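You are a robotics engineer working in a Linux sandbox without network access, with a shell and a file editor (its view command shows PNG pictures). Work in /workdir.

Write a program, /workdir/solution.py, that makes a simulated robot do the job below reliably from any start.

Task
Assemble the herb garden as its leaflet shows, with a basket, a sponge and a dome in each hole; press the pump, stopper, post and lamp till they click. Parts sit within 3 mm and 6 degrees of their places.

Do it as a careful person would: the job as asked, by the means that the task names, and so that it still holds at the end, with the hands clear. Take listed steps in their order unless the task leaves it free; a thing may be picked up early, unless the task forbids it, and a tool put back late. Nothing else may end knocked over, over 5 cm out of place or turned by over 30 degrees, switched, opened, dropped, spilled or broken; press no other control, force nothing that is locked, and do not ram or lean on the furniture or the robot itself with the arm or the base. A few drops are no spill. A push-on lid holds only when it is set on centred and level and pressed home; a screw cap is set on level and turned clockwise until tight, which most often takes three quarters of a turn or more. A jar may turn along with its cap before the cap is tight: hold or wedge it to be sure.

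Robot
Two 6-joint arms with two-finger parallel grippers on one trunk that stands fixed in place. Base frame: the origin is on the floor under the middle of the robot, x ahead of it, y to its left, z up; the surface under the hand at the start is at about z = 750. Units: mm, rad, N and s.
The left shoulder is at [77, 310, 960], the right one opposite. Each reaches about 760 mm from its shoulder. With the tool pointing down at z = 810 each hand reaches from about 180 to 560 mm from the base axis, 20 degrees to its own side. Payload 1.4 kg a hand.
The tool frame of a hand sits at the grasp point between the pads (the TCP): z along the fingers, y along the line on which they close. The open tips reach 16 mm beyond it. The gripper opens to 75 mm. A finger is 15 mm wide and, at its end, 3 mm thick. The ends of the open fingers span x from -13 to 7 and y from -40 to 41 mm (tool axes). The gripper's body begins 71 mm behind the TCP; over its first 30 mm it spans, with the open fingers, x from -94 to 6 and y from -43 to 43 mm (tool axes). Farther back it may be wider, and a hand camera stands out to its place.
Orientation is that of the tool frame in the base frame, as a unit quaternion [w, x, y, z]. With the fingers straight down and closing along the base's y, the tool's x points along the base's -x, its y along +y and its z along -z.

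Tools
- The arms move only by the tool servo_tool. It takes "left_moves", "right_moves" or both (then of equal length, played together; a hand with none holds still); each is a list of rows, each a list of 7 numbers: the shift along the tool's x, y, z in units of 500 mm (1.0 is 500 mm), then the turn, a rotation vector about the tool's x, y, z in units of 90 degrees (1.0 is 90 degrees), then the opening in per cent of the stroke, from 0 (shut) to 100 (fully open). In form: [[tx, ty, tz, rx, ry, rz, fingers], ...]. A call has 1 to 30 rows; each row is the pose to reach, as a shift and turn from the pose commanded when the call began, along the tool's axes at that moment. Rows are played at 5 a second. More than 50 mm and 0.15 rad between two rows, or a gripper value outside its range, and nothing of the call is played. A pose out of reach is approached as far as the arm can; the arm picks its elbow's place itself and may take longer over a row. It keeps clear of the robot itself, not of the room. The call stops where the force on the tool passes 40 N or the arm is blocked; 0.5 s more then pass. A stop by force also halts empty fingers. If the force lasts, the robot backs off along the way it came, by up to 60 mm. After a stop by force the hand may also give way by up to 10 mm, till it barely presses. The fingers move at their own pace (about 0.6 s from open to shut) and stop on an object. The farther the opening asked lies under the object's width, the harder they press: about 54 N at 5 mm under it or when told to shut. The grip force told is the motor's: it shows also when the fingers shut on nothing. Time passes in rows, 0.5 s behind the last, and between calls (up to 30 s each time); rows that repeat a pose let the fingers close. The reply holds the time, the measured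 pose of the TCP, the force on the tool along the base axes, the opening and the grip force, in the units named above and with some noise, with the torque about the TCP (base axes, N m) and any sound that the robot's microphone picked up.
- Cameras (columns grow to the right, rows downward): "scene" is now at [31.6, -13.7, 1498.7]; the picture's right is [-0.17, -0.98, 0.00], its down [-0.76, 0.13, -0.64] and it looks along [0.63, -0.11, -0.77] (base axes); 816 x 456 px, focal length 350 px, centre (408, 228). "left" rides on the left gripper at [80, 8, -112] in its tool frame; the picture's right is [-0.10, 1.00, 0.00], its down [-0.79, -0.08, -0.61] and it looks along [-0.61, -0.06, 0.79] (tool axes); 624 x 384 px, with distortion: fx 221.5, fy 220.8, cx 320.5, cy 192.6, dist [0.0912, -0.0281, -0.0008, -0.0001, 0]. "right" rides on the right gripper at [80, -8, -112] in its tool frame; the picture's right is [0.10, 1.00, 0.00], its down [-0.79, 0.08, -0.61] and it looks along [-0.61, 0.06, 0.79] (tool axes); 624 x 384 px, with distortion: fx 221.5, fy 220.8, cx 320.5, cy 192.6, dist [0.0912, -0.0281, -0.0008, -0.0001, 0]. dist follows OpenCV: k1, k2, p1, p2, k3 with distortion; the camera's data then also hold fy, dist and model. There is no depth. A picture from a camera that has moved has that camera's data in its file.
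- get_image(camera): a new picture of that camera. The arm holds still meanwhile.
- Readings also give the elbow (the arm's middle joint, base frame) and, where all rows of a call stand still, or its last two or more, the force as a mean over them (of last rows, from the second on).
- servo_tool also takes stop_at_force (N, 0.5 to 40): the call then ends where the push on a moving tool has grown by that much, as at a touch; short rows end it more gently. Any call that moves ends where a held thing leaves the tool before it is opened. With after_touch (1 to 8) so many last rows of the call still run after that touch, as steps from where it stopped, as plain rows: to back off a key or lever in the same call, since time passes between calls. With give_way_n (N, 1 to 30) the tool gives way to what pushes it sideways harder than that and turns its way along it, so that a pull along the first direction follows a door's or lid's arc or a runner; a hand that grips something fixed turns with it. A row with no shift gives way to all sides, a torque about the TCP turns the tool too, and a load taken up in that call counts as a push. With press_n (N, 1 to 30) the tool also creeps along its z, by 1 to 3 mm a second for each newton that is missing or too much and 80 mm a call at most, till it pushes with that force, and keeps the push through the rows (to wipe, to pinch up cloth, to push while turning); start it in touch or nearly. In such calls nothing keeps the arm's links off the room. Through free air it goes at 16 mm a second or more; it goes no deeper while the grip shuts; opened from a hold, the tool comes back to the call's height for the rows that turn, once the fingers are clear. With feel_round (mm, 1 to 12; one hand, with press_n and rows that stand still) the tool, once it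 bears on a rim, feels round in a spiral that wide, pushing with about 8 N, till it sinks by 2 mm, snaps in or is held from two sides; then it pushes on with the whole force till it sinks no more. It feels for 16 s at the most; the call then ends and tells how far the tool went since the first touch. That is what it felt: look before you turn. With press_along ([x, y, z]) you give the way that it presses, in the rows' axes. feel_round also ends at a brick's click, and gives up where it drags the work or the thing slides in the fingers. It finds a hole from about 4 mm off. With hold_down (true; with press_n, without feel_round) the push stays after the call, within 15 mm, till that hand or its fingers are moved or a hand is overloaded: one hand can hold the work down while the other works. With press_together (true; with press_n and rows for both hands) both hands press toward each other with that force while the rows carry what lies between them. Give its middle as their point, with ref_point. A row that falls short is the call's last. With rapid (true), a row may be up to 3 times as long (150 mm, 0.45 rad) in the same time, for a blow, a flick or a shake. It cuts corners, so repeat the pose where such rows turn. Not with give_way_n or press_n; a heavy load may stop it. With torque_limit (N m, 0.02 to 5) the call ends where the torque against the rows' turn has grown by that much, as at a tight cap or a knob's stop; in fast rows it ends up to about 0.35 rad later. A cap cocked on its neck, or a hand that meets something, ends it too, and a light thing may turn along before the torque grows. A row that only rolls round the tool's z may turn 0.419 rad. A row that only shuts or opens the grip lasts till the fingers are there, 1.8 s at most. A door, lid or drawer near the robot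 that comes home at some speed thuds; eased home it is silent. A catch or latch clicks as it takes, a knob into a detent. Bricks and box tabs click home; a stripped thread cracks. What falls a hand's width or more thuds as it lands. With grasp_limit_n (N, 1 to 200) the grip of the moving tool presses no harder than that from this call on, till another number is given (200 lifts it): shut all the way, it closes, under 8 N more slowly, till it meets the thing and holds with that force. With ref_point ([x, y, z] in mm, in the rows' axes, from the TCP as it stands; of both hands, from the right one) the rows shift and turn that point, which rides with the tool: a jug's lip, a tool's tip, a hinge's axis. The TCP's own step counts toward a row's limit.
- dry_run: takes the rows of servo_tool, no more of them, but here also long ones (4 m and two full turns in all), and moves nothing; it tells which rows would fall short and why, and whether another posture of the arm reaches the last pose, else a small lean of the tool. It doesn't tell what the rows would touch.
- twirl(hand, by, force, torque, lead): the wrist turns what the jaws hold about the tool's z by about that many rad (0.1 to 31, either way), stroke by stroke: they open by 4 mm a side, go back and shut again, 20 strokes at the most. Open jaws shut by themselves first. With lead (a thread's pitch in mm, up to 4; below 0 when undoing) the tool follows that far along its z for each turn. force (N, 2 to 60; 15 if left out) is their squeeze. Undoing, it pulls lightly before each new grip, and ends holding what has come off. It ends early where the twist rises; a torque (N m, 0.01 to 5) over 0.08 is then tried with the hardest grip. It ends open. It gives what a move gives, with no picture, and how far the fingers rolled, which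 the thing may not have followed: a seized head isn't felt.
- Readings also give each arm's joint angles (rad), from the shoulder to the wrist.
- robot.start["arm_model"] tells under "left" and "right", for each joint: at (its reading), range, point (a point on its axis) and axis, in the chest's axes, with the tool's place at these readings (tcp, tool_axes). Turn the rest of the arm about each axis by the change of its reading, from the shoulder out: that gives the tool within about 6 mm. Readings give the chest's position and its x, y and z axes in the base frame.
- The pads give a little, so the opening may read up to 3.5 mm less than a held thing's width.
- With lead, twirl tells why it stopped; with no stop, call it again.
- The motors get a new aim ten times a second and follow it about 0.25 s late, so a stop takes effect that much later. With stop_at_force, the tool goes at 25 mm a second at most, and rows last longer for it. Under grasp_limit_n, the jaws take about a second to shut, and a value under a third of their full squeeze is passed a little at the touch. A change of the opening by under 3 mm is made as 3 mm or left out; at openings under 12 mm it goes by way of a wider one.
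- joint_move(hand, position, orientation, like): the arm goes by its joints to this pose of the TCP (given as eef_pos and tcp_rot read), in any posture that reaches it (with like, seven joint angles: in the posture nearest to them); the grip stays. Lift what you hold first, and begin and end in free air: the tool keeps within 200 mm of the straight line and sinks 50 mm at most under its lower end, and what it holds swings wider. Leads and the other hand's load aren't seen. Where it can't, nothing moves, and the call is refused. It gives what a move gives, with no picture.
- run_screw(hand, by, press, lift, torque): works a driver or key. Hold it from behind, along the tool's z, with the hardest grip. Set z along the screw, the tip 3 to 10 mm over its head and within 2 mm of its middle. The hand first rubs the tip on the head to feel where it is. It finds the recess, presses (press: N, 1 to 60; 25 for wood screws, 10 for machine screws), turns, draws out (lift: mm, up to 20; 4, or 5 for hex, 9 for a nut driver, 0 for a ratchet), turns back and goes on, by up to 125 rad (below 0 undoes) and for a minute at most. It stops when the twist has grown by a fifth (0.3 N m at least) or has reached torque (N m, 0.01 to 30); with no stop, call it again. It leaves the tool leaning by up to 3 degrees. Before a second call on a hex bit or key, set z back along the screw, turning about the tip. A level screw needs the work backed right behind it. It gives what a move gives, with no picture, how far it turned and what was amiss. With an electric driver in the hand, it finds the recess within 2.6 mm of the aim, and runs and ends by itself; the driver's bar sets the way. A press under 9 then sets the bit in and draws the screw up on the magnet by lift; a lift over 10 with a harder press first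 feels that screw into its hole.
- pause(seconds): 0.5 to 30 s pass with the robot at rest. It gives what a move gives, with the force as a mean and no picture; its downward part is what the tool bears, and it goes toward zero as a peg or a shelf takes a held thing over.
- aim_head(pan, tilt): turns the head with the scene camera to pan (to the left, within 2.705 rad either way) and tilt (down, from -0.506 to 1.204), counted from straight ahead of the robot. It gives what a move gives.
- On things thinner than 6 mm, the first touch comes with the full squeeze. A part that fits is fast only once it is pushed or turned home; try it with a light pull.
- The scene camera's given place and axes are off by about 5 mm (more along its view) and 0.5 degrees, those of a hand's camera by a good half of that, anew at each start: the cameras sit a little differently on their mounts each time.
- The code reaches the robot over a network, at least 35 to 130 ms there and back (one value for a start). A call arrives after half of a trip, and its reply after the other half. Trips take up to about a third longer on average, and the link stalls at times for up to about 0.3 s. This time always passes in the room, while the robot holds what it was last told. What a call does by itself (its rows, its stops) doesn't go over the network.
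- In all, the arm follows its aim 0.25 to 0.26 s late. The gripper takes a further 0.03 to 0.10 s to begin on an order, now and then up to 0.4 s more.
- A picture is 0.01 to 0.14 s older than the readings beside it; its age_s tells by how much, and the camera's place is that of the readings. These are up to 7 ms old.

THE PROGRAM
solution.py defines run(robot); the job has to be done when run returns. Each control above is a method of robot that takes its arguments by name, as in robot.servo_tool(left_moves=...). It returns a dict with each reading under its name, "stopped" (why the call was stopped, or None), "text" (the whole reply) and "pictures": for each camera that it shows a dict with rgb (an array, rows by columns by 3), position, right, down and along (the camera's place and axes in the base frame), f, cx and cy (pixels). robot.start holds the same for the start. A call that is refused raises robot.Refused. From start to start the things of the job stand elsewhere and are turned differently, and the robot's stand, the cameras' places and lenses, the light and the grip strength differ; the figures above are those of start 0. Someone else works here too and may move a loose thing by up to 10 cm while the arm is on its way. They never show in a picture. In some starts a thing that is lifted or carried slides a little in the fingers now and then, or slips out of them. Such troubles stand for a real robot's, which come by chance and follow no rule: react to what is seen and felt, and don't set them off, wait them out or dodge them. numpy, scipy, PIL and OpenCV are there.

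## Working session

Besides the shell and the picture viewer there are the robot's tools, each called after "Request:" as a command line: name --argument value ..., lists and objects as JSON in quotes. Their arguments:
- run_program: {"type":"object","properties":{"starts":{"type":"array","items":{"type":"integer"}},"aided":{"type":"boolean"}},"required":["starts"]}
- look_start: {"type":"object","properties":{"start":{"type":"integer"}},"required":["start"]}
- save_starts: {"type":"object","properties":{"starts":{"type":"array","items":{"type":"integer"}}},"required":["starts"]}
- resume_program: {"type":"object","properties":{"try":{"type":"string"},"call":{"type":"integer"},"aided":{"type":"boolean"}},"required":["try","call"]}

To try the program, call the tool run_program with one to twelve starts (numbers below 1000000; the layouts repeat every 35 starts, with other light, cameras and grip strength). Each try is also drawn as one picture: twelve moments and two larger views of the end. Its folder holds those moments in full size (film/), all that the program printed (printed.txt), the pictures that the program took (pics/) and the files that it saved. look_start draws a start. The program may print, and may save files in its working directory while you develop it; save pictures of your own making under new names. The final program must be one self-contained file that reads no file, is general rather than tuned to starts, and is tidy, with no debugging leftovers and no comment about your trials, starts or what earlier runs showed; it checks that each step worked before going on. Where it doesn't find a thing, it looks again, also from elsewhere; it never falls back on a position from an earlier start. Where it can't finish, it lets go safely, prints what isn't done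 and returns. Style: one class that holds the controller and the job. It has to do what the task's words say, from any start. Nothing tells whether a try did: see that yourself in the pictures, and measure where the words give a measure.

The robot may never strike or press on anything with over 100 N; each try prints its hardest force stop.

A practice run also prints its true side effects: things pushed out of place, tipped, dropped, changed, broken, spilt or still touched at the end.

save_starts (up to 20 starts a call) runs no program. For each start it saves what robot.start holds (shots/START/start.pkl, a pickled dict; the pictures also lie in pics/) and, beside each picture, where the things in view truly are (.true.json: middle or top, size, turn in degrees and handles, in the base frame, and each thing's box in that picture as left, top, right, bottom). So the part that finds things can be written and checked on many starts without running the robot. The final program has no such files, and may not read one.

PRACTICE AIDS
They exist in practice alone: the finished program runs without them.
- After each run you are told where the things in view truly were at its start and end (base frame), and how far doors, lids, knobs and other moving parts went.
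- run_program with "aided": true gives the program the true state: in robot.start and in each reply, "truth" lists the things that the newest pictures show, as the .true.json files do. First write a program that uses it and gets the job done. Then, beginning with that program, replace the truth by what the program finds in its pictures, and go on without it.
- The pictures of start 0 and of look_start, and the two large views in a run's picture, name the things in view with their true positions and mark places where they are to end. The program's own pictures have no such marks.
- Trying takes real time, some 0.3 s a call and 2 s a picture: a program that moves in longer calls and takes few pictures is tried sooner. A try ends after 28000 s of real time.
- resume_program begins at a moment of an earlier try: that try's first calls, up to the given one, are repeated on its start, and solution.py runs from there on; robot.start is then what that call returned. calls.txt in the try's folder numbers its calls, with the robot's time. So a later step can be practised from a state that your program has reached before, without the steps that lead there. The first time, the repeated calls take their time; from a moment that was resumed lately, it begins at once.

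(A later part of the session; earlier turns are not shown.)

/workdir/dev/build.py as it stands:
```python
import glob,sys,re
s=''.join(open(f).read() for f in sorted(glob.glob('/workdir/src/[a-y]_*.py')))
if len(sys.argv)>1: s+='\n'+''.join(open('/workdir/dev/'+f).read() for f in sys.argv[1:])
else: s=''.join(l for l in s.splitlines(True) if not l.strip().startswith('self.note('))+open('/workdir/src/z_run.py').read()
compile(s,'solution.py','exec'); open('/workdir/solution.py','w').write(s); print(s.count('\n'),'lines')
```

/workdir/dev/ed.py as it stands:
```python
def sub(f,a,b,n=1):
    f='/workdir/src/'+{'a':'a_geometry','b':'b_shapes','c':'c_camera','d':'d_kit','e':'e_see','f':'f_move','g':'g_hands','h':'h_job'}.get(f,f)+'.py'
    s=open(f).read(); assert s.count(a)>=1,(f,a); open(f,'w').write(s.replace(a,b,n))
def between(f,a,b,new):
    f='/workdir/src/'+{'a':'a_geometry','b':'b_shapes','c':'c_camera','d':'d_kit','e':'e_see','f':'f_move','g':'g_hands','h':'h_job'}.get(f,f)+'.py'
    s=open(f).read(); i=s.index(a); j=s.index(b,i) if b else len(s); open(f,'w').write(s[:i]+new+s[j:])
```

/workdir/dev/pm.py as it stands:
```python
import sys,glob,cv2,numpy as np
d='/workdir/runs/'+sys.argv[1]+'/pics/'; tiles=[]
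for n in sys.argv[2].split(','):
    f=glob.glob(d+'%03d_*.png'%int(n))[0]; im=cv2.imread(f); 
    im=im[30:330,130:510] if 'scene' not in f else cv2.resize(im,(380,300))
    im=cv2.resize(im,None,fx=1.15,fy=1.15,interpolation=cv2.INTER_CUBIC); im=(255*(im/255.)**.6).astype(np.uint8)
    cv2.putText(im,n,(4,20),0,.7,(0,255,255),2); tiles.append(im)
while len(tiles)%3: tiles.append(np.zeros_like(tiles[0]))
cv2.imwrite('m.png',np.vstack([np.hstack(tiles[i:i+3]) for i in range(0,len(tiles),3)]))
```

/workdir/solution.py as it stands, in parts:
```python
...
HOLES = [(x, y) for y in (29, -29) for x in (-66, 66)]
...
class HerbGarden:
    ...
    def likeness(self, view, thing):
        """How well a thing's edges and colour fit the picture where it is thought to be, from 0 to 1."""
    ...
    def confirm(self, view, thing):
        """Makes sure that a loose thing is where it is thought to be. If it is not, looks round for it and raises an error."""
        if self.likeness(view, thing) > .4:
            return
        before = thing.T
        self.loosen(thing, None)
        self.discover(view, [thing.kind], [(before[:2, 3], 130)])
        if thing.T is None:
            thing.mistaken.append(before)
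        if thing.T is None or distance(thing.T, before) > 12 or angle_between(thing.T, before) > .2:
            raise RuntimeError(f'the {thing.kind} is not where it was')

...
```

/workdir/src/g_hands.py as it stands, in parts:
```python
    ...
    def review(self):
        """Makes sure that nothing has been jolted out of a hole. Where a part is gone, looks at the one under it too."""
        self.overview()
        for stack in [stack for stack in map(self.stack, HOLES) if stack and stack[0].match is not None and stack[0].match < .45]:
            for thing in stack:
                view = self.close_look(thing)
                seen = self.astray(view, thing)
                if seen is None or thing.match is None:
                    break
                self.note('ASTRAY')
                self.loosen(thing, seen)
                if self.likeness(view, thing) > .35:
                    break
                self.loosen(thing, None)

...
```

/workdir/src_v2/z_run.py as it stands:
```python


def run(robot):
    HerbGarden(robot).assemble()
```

```bash
cd /workdir/dev; cat > e.py <<'EOF'
from ed import *
sub('g','if self.likeness(view, thing) > .35:\n                    break','if self.likeness(view, thing) > .4:\n                    break')
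sub('g','''        for stack in [stack for stack in map(self.stack, HOLES) if stack and stack[0].match is not None and stack[0].match < .45]:
''','''        stacks = [stack for stack in map(self.stack, HOLES) if stack and stack[0].match is not None]
        for stack in [stack for stack in stacks if stack[0].match < .45]:
''')
EOF
python3 e.py; python3 build.py; cp ../solution.py final_v3.py; rm -rf ../src_v3; cp -r ../src ../src_v3
python3 -m pyflakes ../solution.py 2>&1 | head; grep -n "note(\|open(\|pickle\|truth" ../solution.py; sed -n 1,17p ../solution.py; awk 'length>135' ../solution.py | wc -l; cat fin3.py endm.py
```

```text
1628 lines
python3.13: No module named pyflakes
"""Assembles the herb garden: pump, deck, stopper, baskets, sponges, domes, post and lamp.

Every part is known by its shape. Each picture is matched against these shapes, which tells at
once where the parts are, how a held part sits in the fingers and where the hand truly is.
Lengths are in mm; a pose is a 4 x 4 matrix in the base frame unless another frame is named.
"""
import itertools
from types import SimpleNamespace as Record

import cv2
import numpy as np
from scipy.linalg import block_diag
from scipy.spatial import ConvexHull
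from scipy.spatial.transform import Rotation

# ---------------------------------------------------------------------------------- poses

0
# end state against the places, from the logged truth
import pickle,glob,numpy as np,sys
for d in sorted(glob.glob('/workdir/runs/'+sys.argv[1]+'*')):
    st,log=pickle.load(open(d+'/log.pkl','rb')); tr=[c['truth'] for _,_,c in log if c.get('truth')]
    L=open(d+'/dev.txt').read(); snaps=L.count("HEARD 'snap'"); last=[l for l in L.split('\n') if ' look s' in l][-1]
    s='%s snaps %d calls %d %s '%(d.split('_')[-1],snaps,len(log),[w for w in last.split() if w[:2]=='la'])
    if tr:
        t=tr[-1]; deck=[x for x in t if 'deck' in x['name']][0]; a=np.radians(deck['yaw']); R=np.array([[np.cos(a),np.sin(a)],[-np.sin(a),np.cos(a)]])
        for k,z in (('basket',811),('sponge',818),('dome',841)):
            e=[(np.linalg.norm(np.abs(R@(np.subtract(x['centre'],deck['centre'])[:2]))-(66,29)),x['centre'][2]-z,x['tilt']) for x in t if k in x['name']]
            s+='| %s xy %.1f z %d tilt %d '%(k,*np.abs(e).max(0))
    print(s)
import sys,glob,cv2,numpy as np
tiles=[]
for d in sorted(glob.glob('/workdir/runs/%s_start*'%sys.argv[1])):
    im=cv2.imread(sorted(glob.glob(d+'/film/*.png'))[-1]); h,w=im.shape[:2]
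    hsv=cv2.cvtColor(cv2.blur(im,(3,3)),cv2.COLOR_BGR2HSV); m=((hsv[...,0]>45)&(hsv[...,0]<80)&(hsv[...,1]>70)&(hsv[...,2]>50)).astype(np.float32)
    m[:int(h*.35)]=0; s=cv2.blur(m,(int(w/9),int(w/14))); y,x=np.unravel_index(s.argmax(),s.shape)
    r=int(w*.11); x0,y0=np.clip(x-r,0,w-2*r),np.clip(y-int(1.35*r),0,h-2*r)
    t=cv2.resize(im[y0:y0+2*r,x0:x0+2*r],(330,330),interpolation=cv2.INTER_CUBIC); t=(255*(t/255.)**.8).astype(np.uint8)
    cv2.putText(t,d.split('start')[1],(4,20),0,.7,(0,255,255),2); tiles.append(t)
while len(tiles)%4: tiles.append(np.zeros_like(tiles[0]))
cv2.imwrite('m.png',np.vstack([np.hstack(tiles[i:i+4]) for i in range(0,len(tiles),4)]))
```

Request:
run_program --starts '[236,237,238,239,240,241,242,243,244,245,246,247]'

```text
start 236: the program ran to its end; ended at 858 s after 394 calls; force stops 0; side effects: none; picture: runs/037_start236/film.png
truly, at the start (base frame, mm): garden tank middle [424.0, -125.0, 798.0], turned -102.0 degrees; planting deck middle [298.0, -445.0, 787.0], turned -90.0 degrees; net basket middle [500.0, 271.0, 798.0], turned -90.0 degrees; seed sponge middle [428.0, 271.0, 802.0], turned -90.0 degrees; sprouting dome middle [352.0, 273.0, 792.0], turned -90.0 degrees; net basket middle [500.0, 200.0, 798.0], turned -90.0 degrees; seed sponge middle [428.0, 200.0, 802.0], turned -90.0 degrees; sprouting dome middle [352.0, 201.0, 792.0], turned -90.0 degrees; net basket middle [500.0, 129.0, 798.0], turned -90.0 degrees; seed sponge middle [428.0, 129.0, 802.0], turned -90.0 degrees; sprouting dome middle [352.0, 129.0, 792.0], turned -90.0 degrees; net basket middle [500.0, 58.0, 798.0], turned -90.0 degrees; seed sponge middle [428.0, 58.0, 802.0], turned -90.0 degrees; sprouting dome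 middle [352.0, 56.0, 792.0], turned -90.0 degrees; water pump middle [270.0, 95.0, 795.0], turned -90.0 degrees; filler stopper middle [270.0, 205.0, 784.0], turned -90.0 degrees
truly, at the end (base frame, mm): garden tank middle [298.0, -115.0, 798.0], turned -91.0 degrees; planting deck middle [282.0, -114.0, 831.0], turned -91.0 degrees; net basket middle [312.0, -49.0, 811.0], turned -152.0 degrees; seed sponge middle [312.0, -49.0, 818.0], turned -151.0 degrees; sprouting dome middle [312.0, -51.0, 841.0], turned 15.0 degrees; net basket middle [254.0, -47.0, 811.0], turned -137.0 degrees; seed sponge middle [254.0, -48.0, 818.0], turned -136.0 degrees; sprouting dome middle [255.0, -48.0, 841.0], turned -92.0 degrees; net basket middle [252.0, -180.0, 811.0], turned -135.0 degrees; seed sponge middle [253.0, -180.0, 818.0], turned -64.0 degrees; sprouting dome middle [311.0, -181.0, 841.0], turned -119.0 degrees; net basket middle [311.0, -181.0, 811.0], turned -95.0 degrees; seed sponge middle [311.0, -181.0, 818.0], turned -104.0 degrees; sprouting dome middle [180.0, 6.0, 768.0], turned -107.0 degrees; filler stopper middle [240.0, -113.0, 825.0], turned -46.0 degrees; lamp post middle [365.0, -116.0, 916.0], turned -90.0 degrees
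Not done: 1 x dome, 1 x lamp (no dome can be taken to its seat).

start 237: the program ran to its end; ended at 921 s after 427 calls; force stops 0; side effects: none; picture: runs/037_start237/film.png
truly, at the start (base frame, mm): garden tank middle [370.0, -188.0, 798.0], turned 32.0 degrees; planting deck middle [248.0, -495.0, 787.0], turned -90.0 degrees; net basket middle [450.0, 221.0, 798.0], turned -90.0 degrees; seed sponge middle [378.0, 221.0, 802.0], turned -90.0 degrees; sprouting dome middle [302.0, 224.0, 792.0], turned -90.0 degrees; net basket middle [450.0, 150.0, 798.0], turned -90.0 degrees; seed sponge middle [378.0, 150.0, 802.0], turned -90.0 degrees; sprouting dome middle [302.0, 151.0, 792.0], turned -90.0 degrees; net basket middle [450.0, 79.0, 798.0], turned -90.0 degrees; seed sponge middle [378.0, 79.0, 802.0], turned -90.0 degrees; sprouting dome middle [302.0, 79.0, 792.0], turned -90.0 degrees; net basket middle [450.0, 8.0, 798.0], turned -90.0 degrees; seed sponge middle [378.0, 8.0, 802.0], turned -90.0 degrees; sprouting dome middle [302.0, 6.0, 792.0], turned -90.0 degrees; water pump middle [220.0, 45.0, 795.0], turned -90.0 degrees; filler stopper middle [220.0, 155.0, 784.0], turned -90.0 degrees
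truly, at the end (base frame, mm): garden tank middle [291.0, -165.0, 798.0], turned -90.0 degrees; planting deck middle [275.0, -164.0, 831.0], turned -90.0 degrees; net basket middle [303.0, -97.0, 811.0], turned -149.0 degrees; seed sponge middle [303.0, -98.0, 818.0], turned -135.0 degrees; sprouting dome middle [246.0, -99.0, 841.0], turned -61.0 degrees; net basket middle [246.0, -99.0, 811.0], turned -134.0 degrees; seed sponge middle [246.0, -99.0, 818.0], turned -135.0 degrees; sprouting dome middle [304.0, -98.0, 841.0], turned -106.0 degrees; net basket middle [247.0, -231.0, 811.0], turned -132.0 degrees; seed sponge middle [304.0, -231.0, 818.0], turned -120.0 degrees; sprouting dome middle [247.0, -232.0, 841.0], turned -60.0 degrees; net basket middle [305.0, -231.0, 811.0], turned -105.0 degrees; seed sponge middle [246.0, -231.0, 818.0], turned -177.0 degrees; sprouting dome middle [305.0, -231.0, 841.0], turned -137.0 degrees; filler stopper middle [233.0, -165.0, 825.0], turned -44.0 degrees; lamp post middle [358.0, -164.0, 916.0], turned -89.0 degrees

start 238: the program ran to its end; ended at 887 s after 420 calls; force stops 0; side effects: none; picture: runs/037_start238/film.png
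truly, at the start (base frame, mm): garden tank middle [411.0, -238.0, 798.0], turned 48.0 degrees; planting deck middle [298.0, -545.0, 787.0], turned -90.0 degrees; net basket middle [500.0, 171.0, 798.0], turned -90.0 degrees; seed sponge middle [428.0, 171.0, 802.0], turned -90.0 degrees; sprouting dome middle [352.0, 173.0, 792.0], turned -90.0 degrees; net basket middle [500.0, 100.0, 798.0], turned -90.0 degrees; seed sponge middle [428.0, 100.0, 802.0], turned -90.0 degrees; sprouting dome middle [352.0, 101.0, 792.0], turned -90.0 degrees; net basket middle [500.0, 29.0, 798.0], turned -90.0 degrees; seed sponge middle [428.0, 29.0, 802.0], turned -90.0 degrees; sprouting dome middle [352.0, 29.0, 792.0], turned -90.0 degrees; net basket middle [500.0, -42.0, 798.0], turned -90.0 degrees; seed sponge middle [428.0, -42.0, 802.0], turned -90.0 degrees; sprouting dome middle [352.0, -44.0, 792.0], turned -90.0 degrees; water pump middle [270.0, -5.0, 795.0], turned -90.0 degrees; filler stopper middle [270.0, 105.0, 784.0], turned -90.0 degrees
truly, at the end (base frame, mm): garden tank middle [295.0, -216.0, 798.0], turned -90.0 degrees; planting deck middle [279.0, -216.0, 831.0], turned -90.0 degrees; net basket middle [308.0, -150.0, 811.0], turned -139.0 degrees; seed sponge middle [308.0, -151.0, 818.0], turned -135.0 degrees; sprouting dome middle [308.0, -152.0, 841.0], turned -90.0 degrees; net basket middle [249.0, -150.0, 811.0], turned -120.0 degrees; seed sponge middle [249.0, -149.0, 818.0], turned -120.0 degrees; sprouting dome middle [251.0, -150.0, 841.0], turned -119.0 degrees; net basket middle [250.0, -282.0, 811.0], turned -135.0 degrees; seed sponge middle [308.0, -282.0, 818.0], turned -135.0 degrees; sprouting dome middle [249.0, -282.0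, 841.0], turned -73.0 degrees; net basket middle [308.0, -282.0, 811.0], turned -120.0 degrees; seed sponge middle [250.0, -281.0, 818.0], turned -30.0 degrees; sprouting dome middle [307.0, -282.0, 841.0], turned -164.0 degrees; filler stopper middle [237.0, -216.0, 825.0], turned -46.0 degrees; lamp post middle [362.0, -216.0, 916.0], turned -89.0 degrees

start 239: the program ran to its end; ended at 887 s after 411 calls; force stops 0; side effects: none; picture: runs/037_start239/film.png
truly, at the start (base frame, mm): garden tank middle [390.0, -78.0, 798.0], turned -104.0 degrees; planting deck middle [248.0, -395.0, 787.0], turned -90.0 degrees; net basket middle [450.0, 321.0, 798.0], turned -90.0 degrees; seed sponge middle [378.0, 321.0, 802.0], turned -90.0 degrees; sprouting dome middle [302.0, 324.0, 792.0], turned -90.0 degrees; net basket middle [450.0, 250.0, 798.0], turned -90.0 degrees; seed sponge middle [378.0, 250.0, 802.0], turned -90.0 degrees; sprouting dome middle [302.0, 251.0, 792.0], turned -90.0 degrees; net basket middle [450.0, 179.0, 798.0], turned -90.0 degrees; seed sponge middle [378.0, 179.0, 802.0], turned -90.0 degrees; sprouting dome middle [302.0, 179.0, 792.0], turned -90.0 degrees; net basket middle [450.0, 108.0, 798.0], turned -90.0 degrees; seed sponge middle [378.0, 108.0, 802.0], turned -90.0 degrees; sprouting dome middle [302.0, 106.0, 792.0], turned -90.0 degrees; water pump middle [220.0, 145.0, 795.0], turned -90.0 degrees; filler stopper middle [220.0, 255.0, 784.0], turned -90.0 degrees
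truly, at the end (base frame, mm): garden tank middle [287.0, -66.0, 798.0], turned -91.0 degrees; planting deck middle [271.0, -67.0, 831.0], turned -91.0 degrees; net basket middle [301.0, -2.0, 811.0], turned -90.0 degrees; seed sponge middle [302.0, -2.0, 818.0], turned -150.0 degrees; sprouting dome middle [300.0, -1.0, 841.0], turned 164.0 degrees; net basket middle [243.0, -1.0, 811.0], turned -91.0 degrees; seed sponge middle [243.0, 1.0, 818.0], turned -147.0 degrees; sprouting dome middle [242.0, 0.0, 841.0], turned -91.0 degrees; net basket middle [299.0, -134.0, 811.0], turned -138.0 degrees; seed sponge middle [240.0, -133.0, 818.0], turned -137.0 degrees; sprouting dome middle [240.0, -131.0, 841.0], turned -90.0 degrees; net basket middle [240.0, -132.0, 811.0], turned -121.0 degrees; seed sponge middle [298.0, -134.0, 818.0], turned -108.0 degrees; sprouting dome middle [298.0, -133.0, 841.0], turned -120.0 degrees; filler stopper middle [229.0, -66.0, 825.0], turned -30.0 degrees; lamp post middle [354.0, -68.0, 916.0], turned -92.0 degrees

start 240: the program ran to its end; ended at 778 s after 383 calls; force stops 0; side effects: none; picture: runs/037_start240/film.png
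truly, at the start (base frame, mm): garden tank middle [464.0, -180.0, 798.0], turned -82.0 degrees; planting deck middle [348.0, -495.0, 787.0], turned -90.0 degrees; net basket middle [550.0, 221.0, 798.0], turned -90.0 degrees; seed sponge middle [478.0, 221.0, 802.0], turned -90.0 degrees; sprouting dome middle [402.0, 223.0, 792.0], turned -90.0 degrees; net basket middle [550.0, 150.0, 798.0], turned -90.0 degrees; seed sponge middle [478.0, 150.0, 802.0], turned -90.0 degrees; sprouting dome middle [402.0, 151.0, 792.0], turned -90.0 degrees; net basket middle [550.0, 79.0, 798.0], turned -90.0 degrees; seed sponge middle [478.0, 79.0, 802.0], turned -90.0 degrees; sprouting dome middle [402.0, 79.0, 792.0], turned -90.0 degrees; net basket middle [550.0, 8.0, 798.0], turned -90.0 degrees; seed sponge middle [478.0, 8.0, 802.0], turned -90.0 degrees; sprouting dome middle [402.0, 6.0, 792.0], turned -90.0 degrees; water pump middle [320.0, 45.0, 795.0], turned -90.0 degrees; filler stopper middle [320.0, 155.0, 784.0], turned -90.0 degrees
truly, at the end (base frame, mm): garden tank middle [346.0, -167.0, 798.0], turned -91.0 degrees; planting deck middle [331.0, -166.0, 831.0], turned -91.0 degrees; net basket middle [361.0, -101.0, 811.0], turned -137.0 degrees; seed sponge middle [361.0, -101.0, 818.0], turned -137.0 degrees; sprouting dome middle [304.0, -98.0, 841.0], turned -177.0 degrees; net basket middle [304.0, -99.0, 811.0], turned -136.0 degrees; seed sponge middle [305.0, -99.0, 818.0], turned -137.0 degrees; sprouting dome middle [361.0, -100.0, 841.0], turned -119.0 degrees; net basket middle [301.0, -231.0, 811.0], turned -121.0 degrees; seed sponge middle [360.0, -231.0, 818.0], turned -126.0 degrees; sprouting dome middle [301.0, -231.0, 841.0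], turned -121.0 degrees; net basket middle [360.0, -232.0, 811.0], turned -105.0 degrees; seed sponge middle [300.0, -232.0, 818.0], turned -106.0 degrees; sprouting dome middle [359.0, -233.0, 841.0], turned -137.0 degrees; filler stopper middle [289.0, -165.0, 825.0], turned -106.0 degrees; lamp post middle [413.0, -168.0, 916.0], turned -91.0 degrees

start 241: the program ran to its end; ended at 954 s after 439 calls; force stops 0; side effects: none; picture: runs/037_start241/film.png
truly, at the start (base frame, mm): garden tank middle [479.0, -80.0, 798.0], turned 90.0 degrees; planting deck middle [348.0, -395.0, 787.0], turned -90.0 degrees; net basket middle [550.0, 321.0, 798.0], turned -90.0 degrees; seed sponge middle [478.0, 321.0, 802.0], turned -90.0 degrees; sprouting dome middle [402.0, 323.0, 792.0], turned -90.0 degrees; net basket middle [550.0, 250.0, 798.0], turned -90.0 degrees; seed sponge middle [478.0, 250.0, 802.0], turned -90.0 degrees; sprouting dome middle [402.0, 251.0, 792.0], turned -90.0 degrees; net basket middle [550.0, 179.0, 798.0], turned -90.0 degrees; seed sponge middle [478.0, 179.0, 802.0], turned -90.0 degrees; sprouting dome middle [402.0, 179.0, 792.0], turned -90.0 degrees; net basket middle [550.0, 108.0, 798.0], turned -90.0 degrees; seed sponge middle [478.0, 108.0, 802.0], turned -90.0 degrees; sprouting dome middle [402.0, 106.0, 792.0], turned -90.0 degrees; water pump middle [320.0, 145.0, 795.0], turned -90.0 degrees; filler stopper middle [320.0, 255.0, 784.0], turned -90.0 degrees
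truly, at the end (base frame, mm): garden tank middle [349.0, -75.0, 798.0], turned -90.0 degrees; planting deck middle [335.0, -75.0, 831.0], turned -90.0 degrees; net basket middle [364.0, -9.0, 811.0], turned -138.0 degrees; seed sponge middle [363.0, -8.0, 818.0], turned -135.0 degrees; sprouting dome middle [363.0, -9.0, 841.0], turned 74.0 degrees; net basket middle [306.0, -9.0, 811.0], turned -149.0 degrees; seed sponge middle [306.0, -10.0, 818.0], turned -135.0 degrees; sprouting dome middle [305.0, -9.0, 841.0], turned -89.0 degrees; net basket middle [305.0, -141.0, 811.0], turned -135.0 degrees; seed sponge middle [304.0, -141.0, 818.0], turned -135.0 degrees; sprouting dome middle [364.0, -140.0, 841.0], turned -134.0 degrees; net basket middle [364.0, -141.0, 811.0], turned -137.0 degrees; seed sponge middle [363.0, -140.0, 818.0], turned -105.0 degrees; sprouting dome middle [306.0, -140.0, 841.0], turned -75.0 degrees; filler stopper middle [293.0, -75.0, 825.0], turned -60.0 degrees; lamp post middle [417.0, -75.0, 916.0], turned -90.0 degrees

start 242: the program ran to its end; ended at 637 s after 302 calls; force stops 0; side effects: none; picture: runs/037_start242/film.png
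truly, at the start (base frame, mm): garden tank middle [424.0, -185.0, 798.0], turned -71.0 degrees; planting deck middle [298.0, -495.0, 787.0], turned -90.0 degrees; net basket middle [500.0, 221.0, 798.0], turned -90.0 degrees; seed sponge middle [428.0, 221.0, 802.0], turned -90.0 degrees; sprouting dome middle [352.0, 223.0, 792.0], turned -90.0 degrees; net basket middle [500.0, 150.0, 798.0], turned -90.0 degrees; seed sponge middle [428.0, 150.0, 802.0], turned -90.0 degrees; sprouting dome middle [352.0, 151.0, 792.0], turned -90.0 degrees; net basket middle [500.0, 79.0, 798.0], turned -90.0 degrees; seed sponge middle [428.0, 79.0, 802.0], turned -90.0 degrees; sprouting dome middle [352.0, 79.0, 792.0], turned -90.0 degrees; net basket middle [500.0, 8.0, 798.0], turned -90.0 degrees; seed sponge middle [428.0, 8.0, 802.0], turned -90.0 degrees; sprouting dome middle [352.0, 6.0, 792.0], turned -90.0 degrees; water pump middle [270.0, 45.0, 795.0], turned -90.0 degrees; filler stopper middle [270.0, 155.0, 784.0], turned -90.0 degrees
truly, at the end (base frame, mm): garden tank middle [299.0, -169.0, 798.0], turned -91.0 degrees; planting deck middle [284.0, -169.0, 831.0], turned -91.0 degrees; net basket middle [314.0, -103.0, 811.0], turned -13.0 degrees; seed sponge middle [313.0, -103.0, 818.0], turned -136.0 degrees; sprouting dome middle [352.0, 224.0, 792.0], turned -90.0 degrees; net basket middle [256.0, -102.0, 811.0], turned 172.0 degrees; seed sponge middle [256.0, -103.0, 818.0], turned -135.0 degrees; sprouting dome middle [352.0, 151.0, 792.0], turned -90.0 degrees; net basket middle [186.0, -197.0, 766.0], turned 155.0 degrees; seed sponge middle [310.0, -236.0, 818.0], turned -121.0 degrees; sprouting dome middle [352.0, 79.0, 792.0],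 turned -90.0 degrees; net basket middle [311.0, -235.0, 811.0], turned -95.0 degrees; seed sponge middle [252.0, -234.0, 784.0], turned -18.0 degrees; sprouting dome middle [352.0, 6.0, 792.0], turned -90.0 degrees; filler stopper middle [242.0, -168.0, 825.0], turned -92.0 degrees; lamp post middle [498.0, -415.0, 865.0], turned -90.0 degrees
Not done: 1 x basket, 1 x sponge, 4 x dome, 1 x post, 1 x lamp (the sponge is not where it was).

start 243: the program ran to its end; ended at 857 s after 418 calls; force stops 0; side effects: none; picture: runs/037_start243/film.png
truly, at the start (base frame, mm): garden tank middle [489.0, -246.0, 798.0], turned -95.0 degrees; planting deck middle [348.0, -545.0, 787.0], turned -90.0 degrees; net basket middle [550.0, 171.0, 798.0], turned -90.0 degrees; seed sponge middle [478.0, 171.0, 802.0], turned -90.0 degrees; sprouting dome middle [402.0, 173.0, 792.0], turned -90.0 degrees; net basket middle [550.0, 100.0, 798.0], turned -90.0 degrees; seed sponge middle [478.0, 100.0, 802.0], turned -90.0 degrees; sprouting dome middle [402.0, 101.0, 792.0], turned -90.0 degrees; net basket middle [550.0, 29.0, 798.0], turned -90.0 degrees; seed sponge middle [478.0, 29.0, 802.0], turned -90.0 degrees; sprouting dome middle [402.0, 29.0, 792.0], turned -90.0 degrees; net basket middle [550.0, -42.0, 798.0], turned -90.0 degrees; seed sponge middle [478.0, -42.0, 802.0], turned -90.0 degrees; sprouting dome middle [402.0, -44.0, 792.0], turned -90.0 degrees; water pump middle [320.0, -5.0, 795.0], turned -90.0 degrees; filler stopper middle [320.0, 105.0, 784.0], turned -90.0 degrees
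truly, at the end (base frame, mm): garden tank middle [346.0, -217.0, 798.0], turned -91.0 degrees; planting deck middle [331.0, -216.0, 831.0], turned -91.0 degrees; net basket middle [303.0, -150.0, 811.0], turned -133.0 degrees; seed sponge middle [361.0, -149.0, 818.0], turned -133.0 degrees; sprouting dome middle [303.0, -150.0, 841.0], turned -108.0 degrees; net basket middle [361.0, -150.0, 811.0], turned -119.0 degrees; seed sponge middle [303.0, -150.0, 817.0], turned -107.0 degrees; sprouting dome middle [362.0, -152.0, 841.0], turned -92.0 degrees; net basket middle [301.0, -281.0, 811.0], turned 176.0 degrees; seed sponge middle [359.0, -283.0, 818.0], turned -155.0 degrees; sprouting dome middle [302.0, -281.0, 841.0], turned -125.0 degrees; net basket middle [360.0, -282.0, 811.0], turned -126.0 degrees; seed sponge middle [300.0, -281.0, 818.0], turned -117.0 degrees; sprouting dome middle [359.0, -284.0, 841.0], turned -162.0 degrees; filler stopper middle [289.0, -216.0, 825.0], turned -135.0 degrees; lamp post middle [414.0, -219.0, 916.0], turned -91.0 degrees

start 244: the program ran to its end; ended at 846 s after 399 calls; force stops 0; side effects: none; picture: runs/037_start244/film.png
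truly, at the start (base frame, mm): garden tank middle [424.0, -90.0, 798.0], turned -91.0 degrees; planting deck middle [298.0, -395.0, 787.0], turned -90.0 degrees; net basket middle [500.0, 321.0, 798.0], turned -90.0 degrees; seed sponge middle [428.0, 321.0, 802.0], turned -90.0 degrees; sprouting dome middle [352.0, 323.0, 792.0], turned -90.0 degrees; net basket middle [500.0, 250.0, 798.0], turned -90.0 degrees; seed sponge middle [428.0, 250.0, 802.0], turned -90.0 degrees; sprouting dome middle [352.0, 251.0, 792.0], turned -90.0 degrees; net basket middle [500.0, 179.0, 798.0], turned -90.0 degrees; seed sponge middle [428.0, 179.0, 802.0], turned -90.0 degrees; sprouting dome middle [352.0, 179.0, 792.0], turned -90.0 degrees; net basket middle [500.0, 108.0, 798.0], turned -90.0 degrees; seed sponge middle [428.0, 108.0, 802.0], turned -90.0 degrees; sprouting dome middle [352.0, 106.0, 792.0], turned -90.0 degrees; water pump middle [270.0, 145.0, 795.0], turned -90.0 degrees; filler stopper middle [270.0, 255.0, 784.0], turned -90.0 degrees
truly, at the end (base frame, mm): garden tank middle [290.0, -68.0, 798.0], turned -90.0 degrees; planting deck middle [276.0, -69.0, 831.0], turned -90.0 degrees; net basket middle [304.0, -2.0, 811.0], turned -124.0 degrees; seed sponge middle [304.0, -3.0, 818.0], turned -100.0 degrees; sprouting dome middle [303.0, -4.0, 841.0], turned 147.0 degrees; net basket middle [247.0, -3.0, 811.0], turned -74.0 degrees; seed sponge middle [248.0, -3.0, 818.0], turned -135.0 degrees; sprouting dome middle [248.0, -3.0, 841.0], turned -90.0 degrees; net basket middle [305.0, -135.0, 811.0], turned -143.0 degrees; seed sponge middle [305.0, -135.0, 818.0], turned -136.0 degrees; sprouting dome middle [305.0, -134.0, 841.0],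 turned -133.0 degrees; net basket middle [247.0, -134.0, 811.0], turned -122.0 degrees; seed sponge middle [248.0, -134.0, 818.0], turned -134.0 degrees; sprouting dome middle [248.0, -134.0, 841.0], turned 14.0 degrees; filler stopper middle [234.0, -69.0, 825.0], turned -90.0 degrees; lamp post middle [358.0, -68.0, 916.0], turned -90.0 degrees

start 245: the program ran to its end; ended at 974 s after 442 calls; force stops 0; side effects: none; picture: runs/037_start245/film.png
truly, at the start (base frame, mm): garden tank middle [525.0, -134.0, 798.0], turned 76.0 degrees; planting deck middle [398.0, -445.0, 787.0], turned -90.0 degrees; net basket middle [600.0, 271.0, 798.0], turned -90.0 degrees; seed sponge middle [528.0, 271.0, 802.0], turned -90.0 degrees; sprouting dome middle [452.0, 273.0, 792.0], turned -90.0 degrees; net basket middle [600.0, 200.0, 798.0], turned -90.0 degrees; seed sponge middle [528.0, 200.0, 802.0], turned -90.0 degrees; sprouting dome middle [452.0, 201.0, 792.0], turned -90.0 degrees; net basket middle [600.0, 129.0, 798.0], turned -90.0 degrees; seed sponge middle [528.0, 129.0, 802.0], turned -90.0 degrees; sprouting dome middle [452.0, 129.0, 792.0], turned -90.0 degrees; net basket middle [600.0, 58.0, 798.0], turned -90.0 degrees; seed sponge middle [528.0, 58.0, 802.0], turned -90.0 degrees; sprouting dome middle [452.0, 56.0, 792.0], turned -90.0 degrees; water pump middle [370.0, 95.0, 795.0], turned -90.0 degrees; filler stopper middle [370.0, 205.0, 784.0], turned -90.0 degrees
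truly, at the end (base frame, mm): garden tank middle [389.0, -128.0, 798.0], turned -90.0 degrees; planting deck middle [374.0, -128.0, 831.0], turned -90.0 degrees; net basket middle [402.0, -61.0, 811.0], turned -148.0 degrees; seed sponge middle [402.0, -60.0, 818.0], turned -134.0 degrees; sprouting dome middle [401.0, -61.0, 841.0], turned -75.0 degrees; net basket middle [344.0, -62.0, 811.0], turned -135.0 degrees; seed sponge middle [344.0, -63.0, 818.0], turned -135.0 degrees; sprouting dome middle [345.0, -62.0, 841.0], turned 137.0 degrees; net basket middle [345.0, -194.0, 811.0], turned -138.0 degrees; seed sponge middle [402.0, -194.0, 818.0], turned -119.0 degrees; sprouting dome middle [403.0, -193.0, 841.0], turned -120.0 degrees; net basket middle [402.0, -194.0, 811.0], turned 8.0 degrees; seed sponge middle [346.0, -194.0, 818.0], turned -123.0 degrees; sprouting dome middle [346.0, -195.0, 841.0], turned -168.0 degrees; filler stopper middle [332.0, -128.0, 825.0], turned -119.0 degrees; lamp post middle [457.0, -127.0, 916.0], turned -90.0 degrees

start 246: the program ran to its end; ended at 1054 s after 528 calls; force stops 0; side effects: none; picture: runs/037_start246/film.png
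truly, at the start (base frame, mm): garden tank middle [527.0, -197.0, 798.0], turned -79.0 degrees; planting deck middle [398.0, -495.0, 787.0], turned -90.0 degrees; net basket middle [574.0, 217.0, 798.0], turned -87.0 degrees; seed sponge middle [502.0, 213.0, 802.0], turned -87.0 degrees; sprouting dome middle [426.0, 212.0, 792.0], turned -87.0 degrees; net basket middle [577.0, 146.0, 798.0], turned -87.0 degrees; seed sponge middle [505.0, 143.0, 802.0], turned -87.0 degrees; sprouting dome middle [429.0, 139.0, 792.0], turned -87.0 degrees; net basket middle [581.0, 75.0, 798.0], turned -87.0 degrees; seed sponge middle [509.0, 72.0, 802.0], turned -87.0 degrees; sprouting dome middle [433.0, 67.0, 792.0], turned -87.0 degrees; net basket middle [585.0, 4.0, 798.0], turned -87.0 degrees; seed sponge middle [513.0, 1.0, 802.0], turned -87.0 degrees; sprouting dome middle [437.0, -5.0, 792.0], turned -87.0 degrees; water pump middle [353.0, 29.0, 795.0], turned -87.0 degrees; filler stopper middle [347.0, 139.0, 784.0], turned -87.0 degrees
truly, at the end (base frame, mm): garden tank middle [367.0, -170.0, 798.0], turned -90.0 degrees; planting deck middle [353.0, -170.0, 831.0], turned -90.0 degrees; net basket middle [382.0, -103.0, 811.0], turned -133.0 degrees; seed sponge middle [383.0, -103.0, 818.0], turned -118.0 degrees; sprouting dome middle [380.0, -103.0, 841.0], turned -72.0 degrees; net basket middle [323.0, -103.0, 811.0], turned -134.0 degrees; seed sponge middle [324.0, -102.0, 818.0], turned -134.0 degrees; sprouting dome middle [325.0, -102.0, 841.0], turned -91.0 degrees; net basket middle [324.0, -235.0, 811.0], turned -132.0 degrees; seed sponge middle [323.0, -234.0, 818.0], turned -102.0 degrees; sprouting dome middle [381.0, -234.0,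 841.0], turned -121.0 degrees; net basket middle [380.0, -235.0, 811.0], turned -103.0 degrees; seed sponge middle [380.0, -236.0, 818.0], turned -117.0 degrees; sprouting dome middle [325.0, -234.0, 841.0], turned -147.0 degrees; filler stopper middle [311.0, -169.0, 825.0], turned -118.0 degrees; lamp post middle [435.0, -170.0, 916.0], turned -90.0 degrees

start 247: the program ran to its end; ended at 847 s after 409 calls; force stops 0; side effects: none; picture: runs/037_start247/film.png
truly, at the start (base frame, mm): garden tank middle [497.0, -263.0, 798.0], turned -95.0 degrees; planting deck middle [348.0, -545.0, 787.0], turned -90.0 degrees; net basket middle [534.0, 170.0, 798.0], turned -89.0 degrees; seed sponge middle [462.0, 168.0, 802.0], turned -89.0 degrees; sprouting dome middle [386.0, 169.0, 792.0], turned -89.0 degrees; net basket middle [536.0, 99.0, 798.0], turned -89.0 degrees; seed sponge middle [464.0, 97.0, 802.0], turned -89.0 degrees; sprouting dome middle [388.0, 96.0, 792.0], turned -89.0 degrees; net basket middle [538.0, 28.0, 798.0], turned -89.0 degrees; seed sponge middle [466.0, 26.0, 802.0], turned -89.0 degrees; sprouting dome middle [390.0, 24.0, 792.0], turned -89.0 degrees; net basket middle [540.0, -43.0, 798.0], turned -89.0 degrees; seed sponge middle [468.0, -45.0, 802.0], turned -89.0 degrees; sprouting dome middle [392.0, -49.0, 792.0], turned -89.0 degrees; water pump middle [309.0, -12.0, 795.0], turned -89.0 degrees; filler stopper middle [306.0, 98.0, 784.0], turned -89.0 degrees
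truly, at the end (base frame, mm): garden tank middle [327.0, -222.0, 798.0], turned -91.0 degrees; planting deck middle [312.0, -222.0, 831.0], turned -91.0 degrees; net basket middle [286.0, -155.0, 811.0], turned -144.0 degrees; seed sponge middle [342.0, -157.0, 818.0], turned -134.0 degrees; sprouting dome middle [342.0, -156.0, 841.0], turned -121.0 degrees; net basket middle [342.0, -156.0, 811.0], turned -135.0 degrees; seed sponge middle [284.0, -156.0, 818.0], turned -119.0 degrees; sprouting dome middle [286.0, -156.0, 841.0], turned -104.0 degrees; net basket middle [281.0, -288.0, 811.0], turned 161.0 degrees; seed sponge middle [339.0, -288.0, 818.0], turned -120.0 degrees; sprouting dome middle [282.0, -288.0, 841.0], turned -43.0 degrees; net basket middle [340.0, -288.0, 811.0], turned -90.0 degrees; seed sponge middle [280.0, -288.0, 818.0], turned -133.0 degrees; sprouting dome middle [341.0, -288.0, 841.0], turned -163.0 degrees; filler stopper middle [270.0, -221.0, 825.0], turned -30.0 degrees; lamp post middle [395.0, -223.0, 916.0], turned -91.0 degrees
```

```bash
cd /workdir/dev; cmp ../solution.py final_v3.py && python3 endm.py 037; ls ../runs/037_start236/pics | grep png | tail -22 | tr '\n' ' '; echo; ls ../runs/037_start242/pics | grep png | tr '\n' ' ' | sed 's/.png//g;s/_left/l/g;s/_right/r/g;s/_scene/s/g'
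```

```text
354_right.png 358_left.png 362_right.png 366_right.png 371_right.png 374_right.png 377_right.png 382_right.png 384_scene.png 386_right.png 391_right.png 394_right.png 395_left.png 396_scene.png 401_right.png 402_left.png 403_scene.png 417_scene.png 419_left.png 421_left.png 423_scene.png 438_scene.png 
000l 000r 000s 004s 007r 012l 014l 019r 031r 034r 036r 042r 045r 053r 056r 061r 064r 077r 079r 084r 086r 090r 096r 098r 101r 106r 109r 111r 116r 119r 129r 134r 138r 140r 146r 150l 152l 157l 159l 163l 169l 171l 176l 178l 180l 187l 189l 195l 197l 200l 207l 209l 214l 217l 219l 225l 227l 233l 235l 238l 245l 249r 255r 257r 259r 265r 268r 273r 275r 277r 284r 287l 290r 296l 298l 300l 303r 308r 310r 317r 319r 327r 331r 335r 340s 342l 
```

View /workdir/dev/m.png

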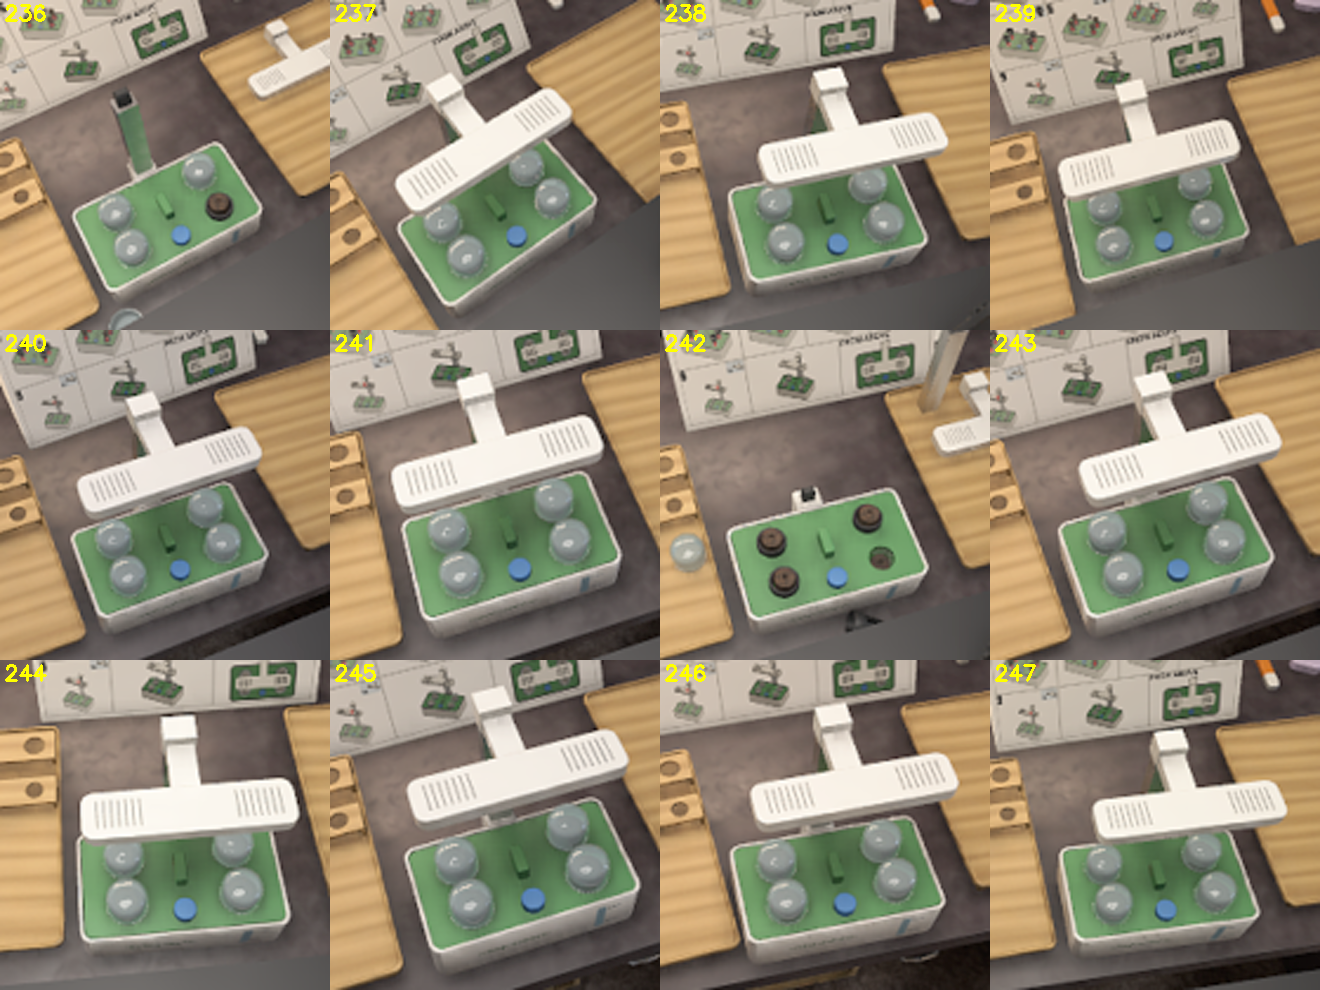

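```bash
cd /workdir/dev; python3 pm.py 037_start242 187,189,200,249,259,268,273,277,284; cp m.png m1.png; python3 pm.py 037_start236 394,395,396,402,403,417
```

```text
(no output)
```

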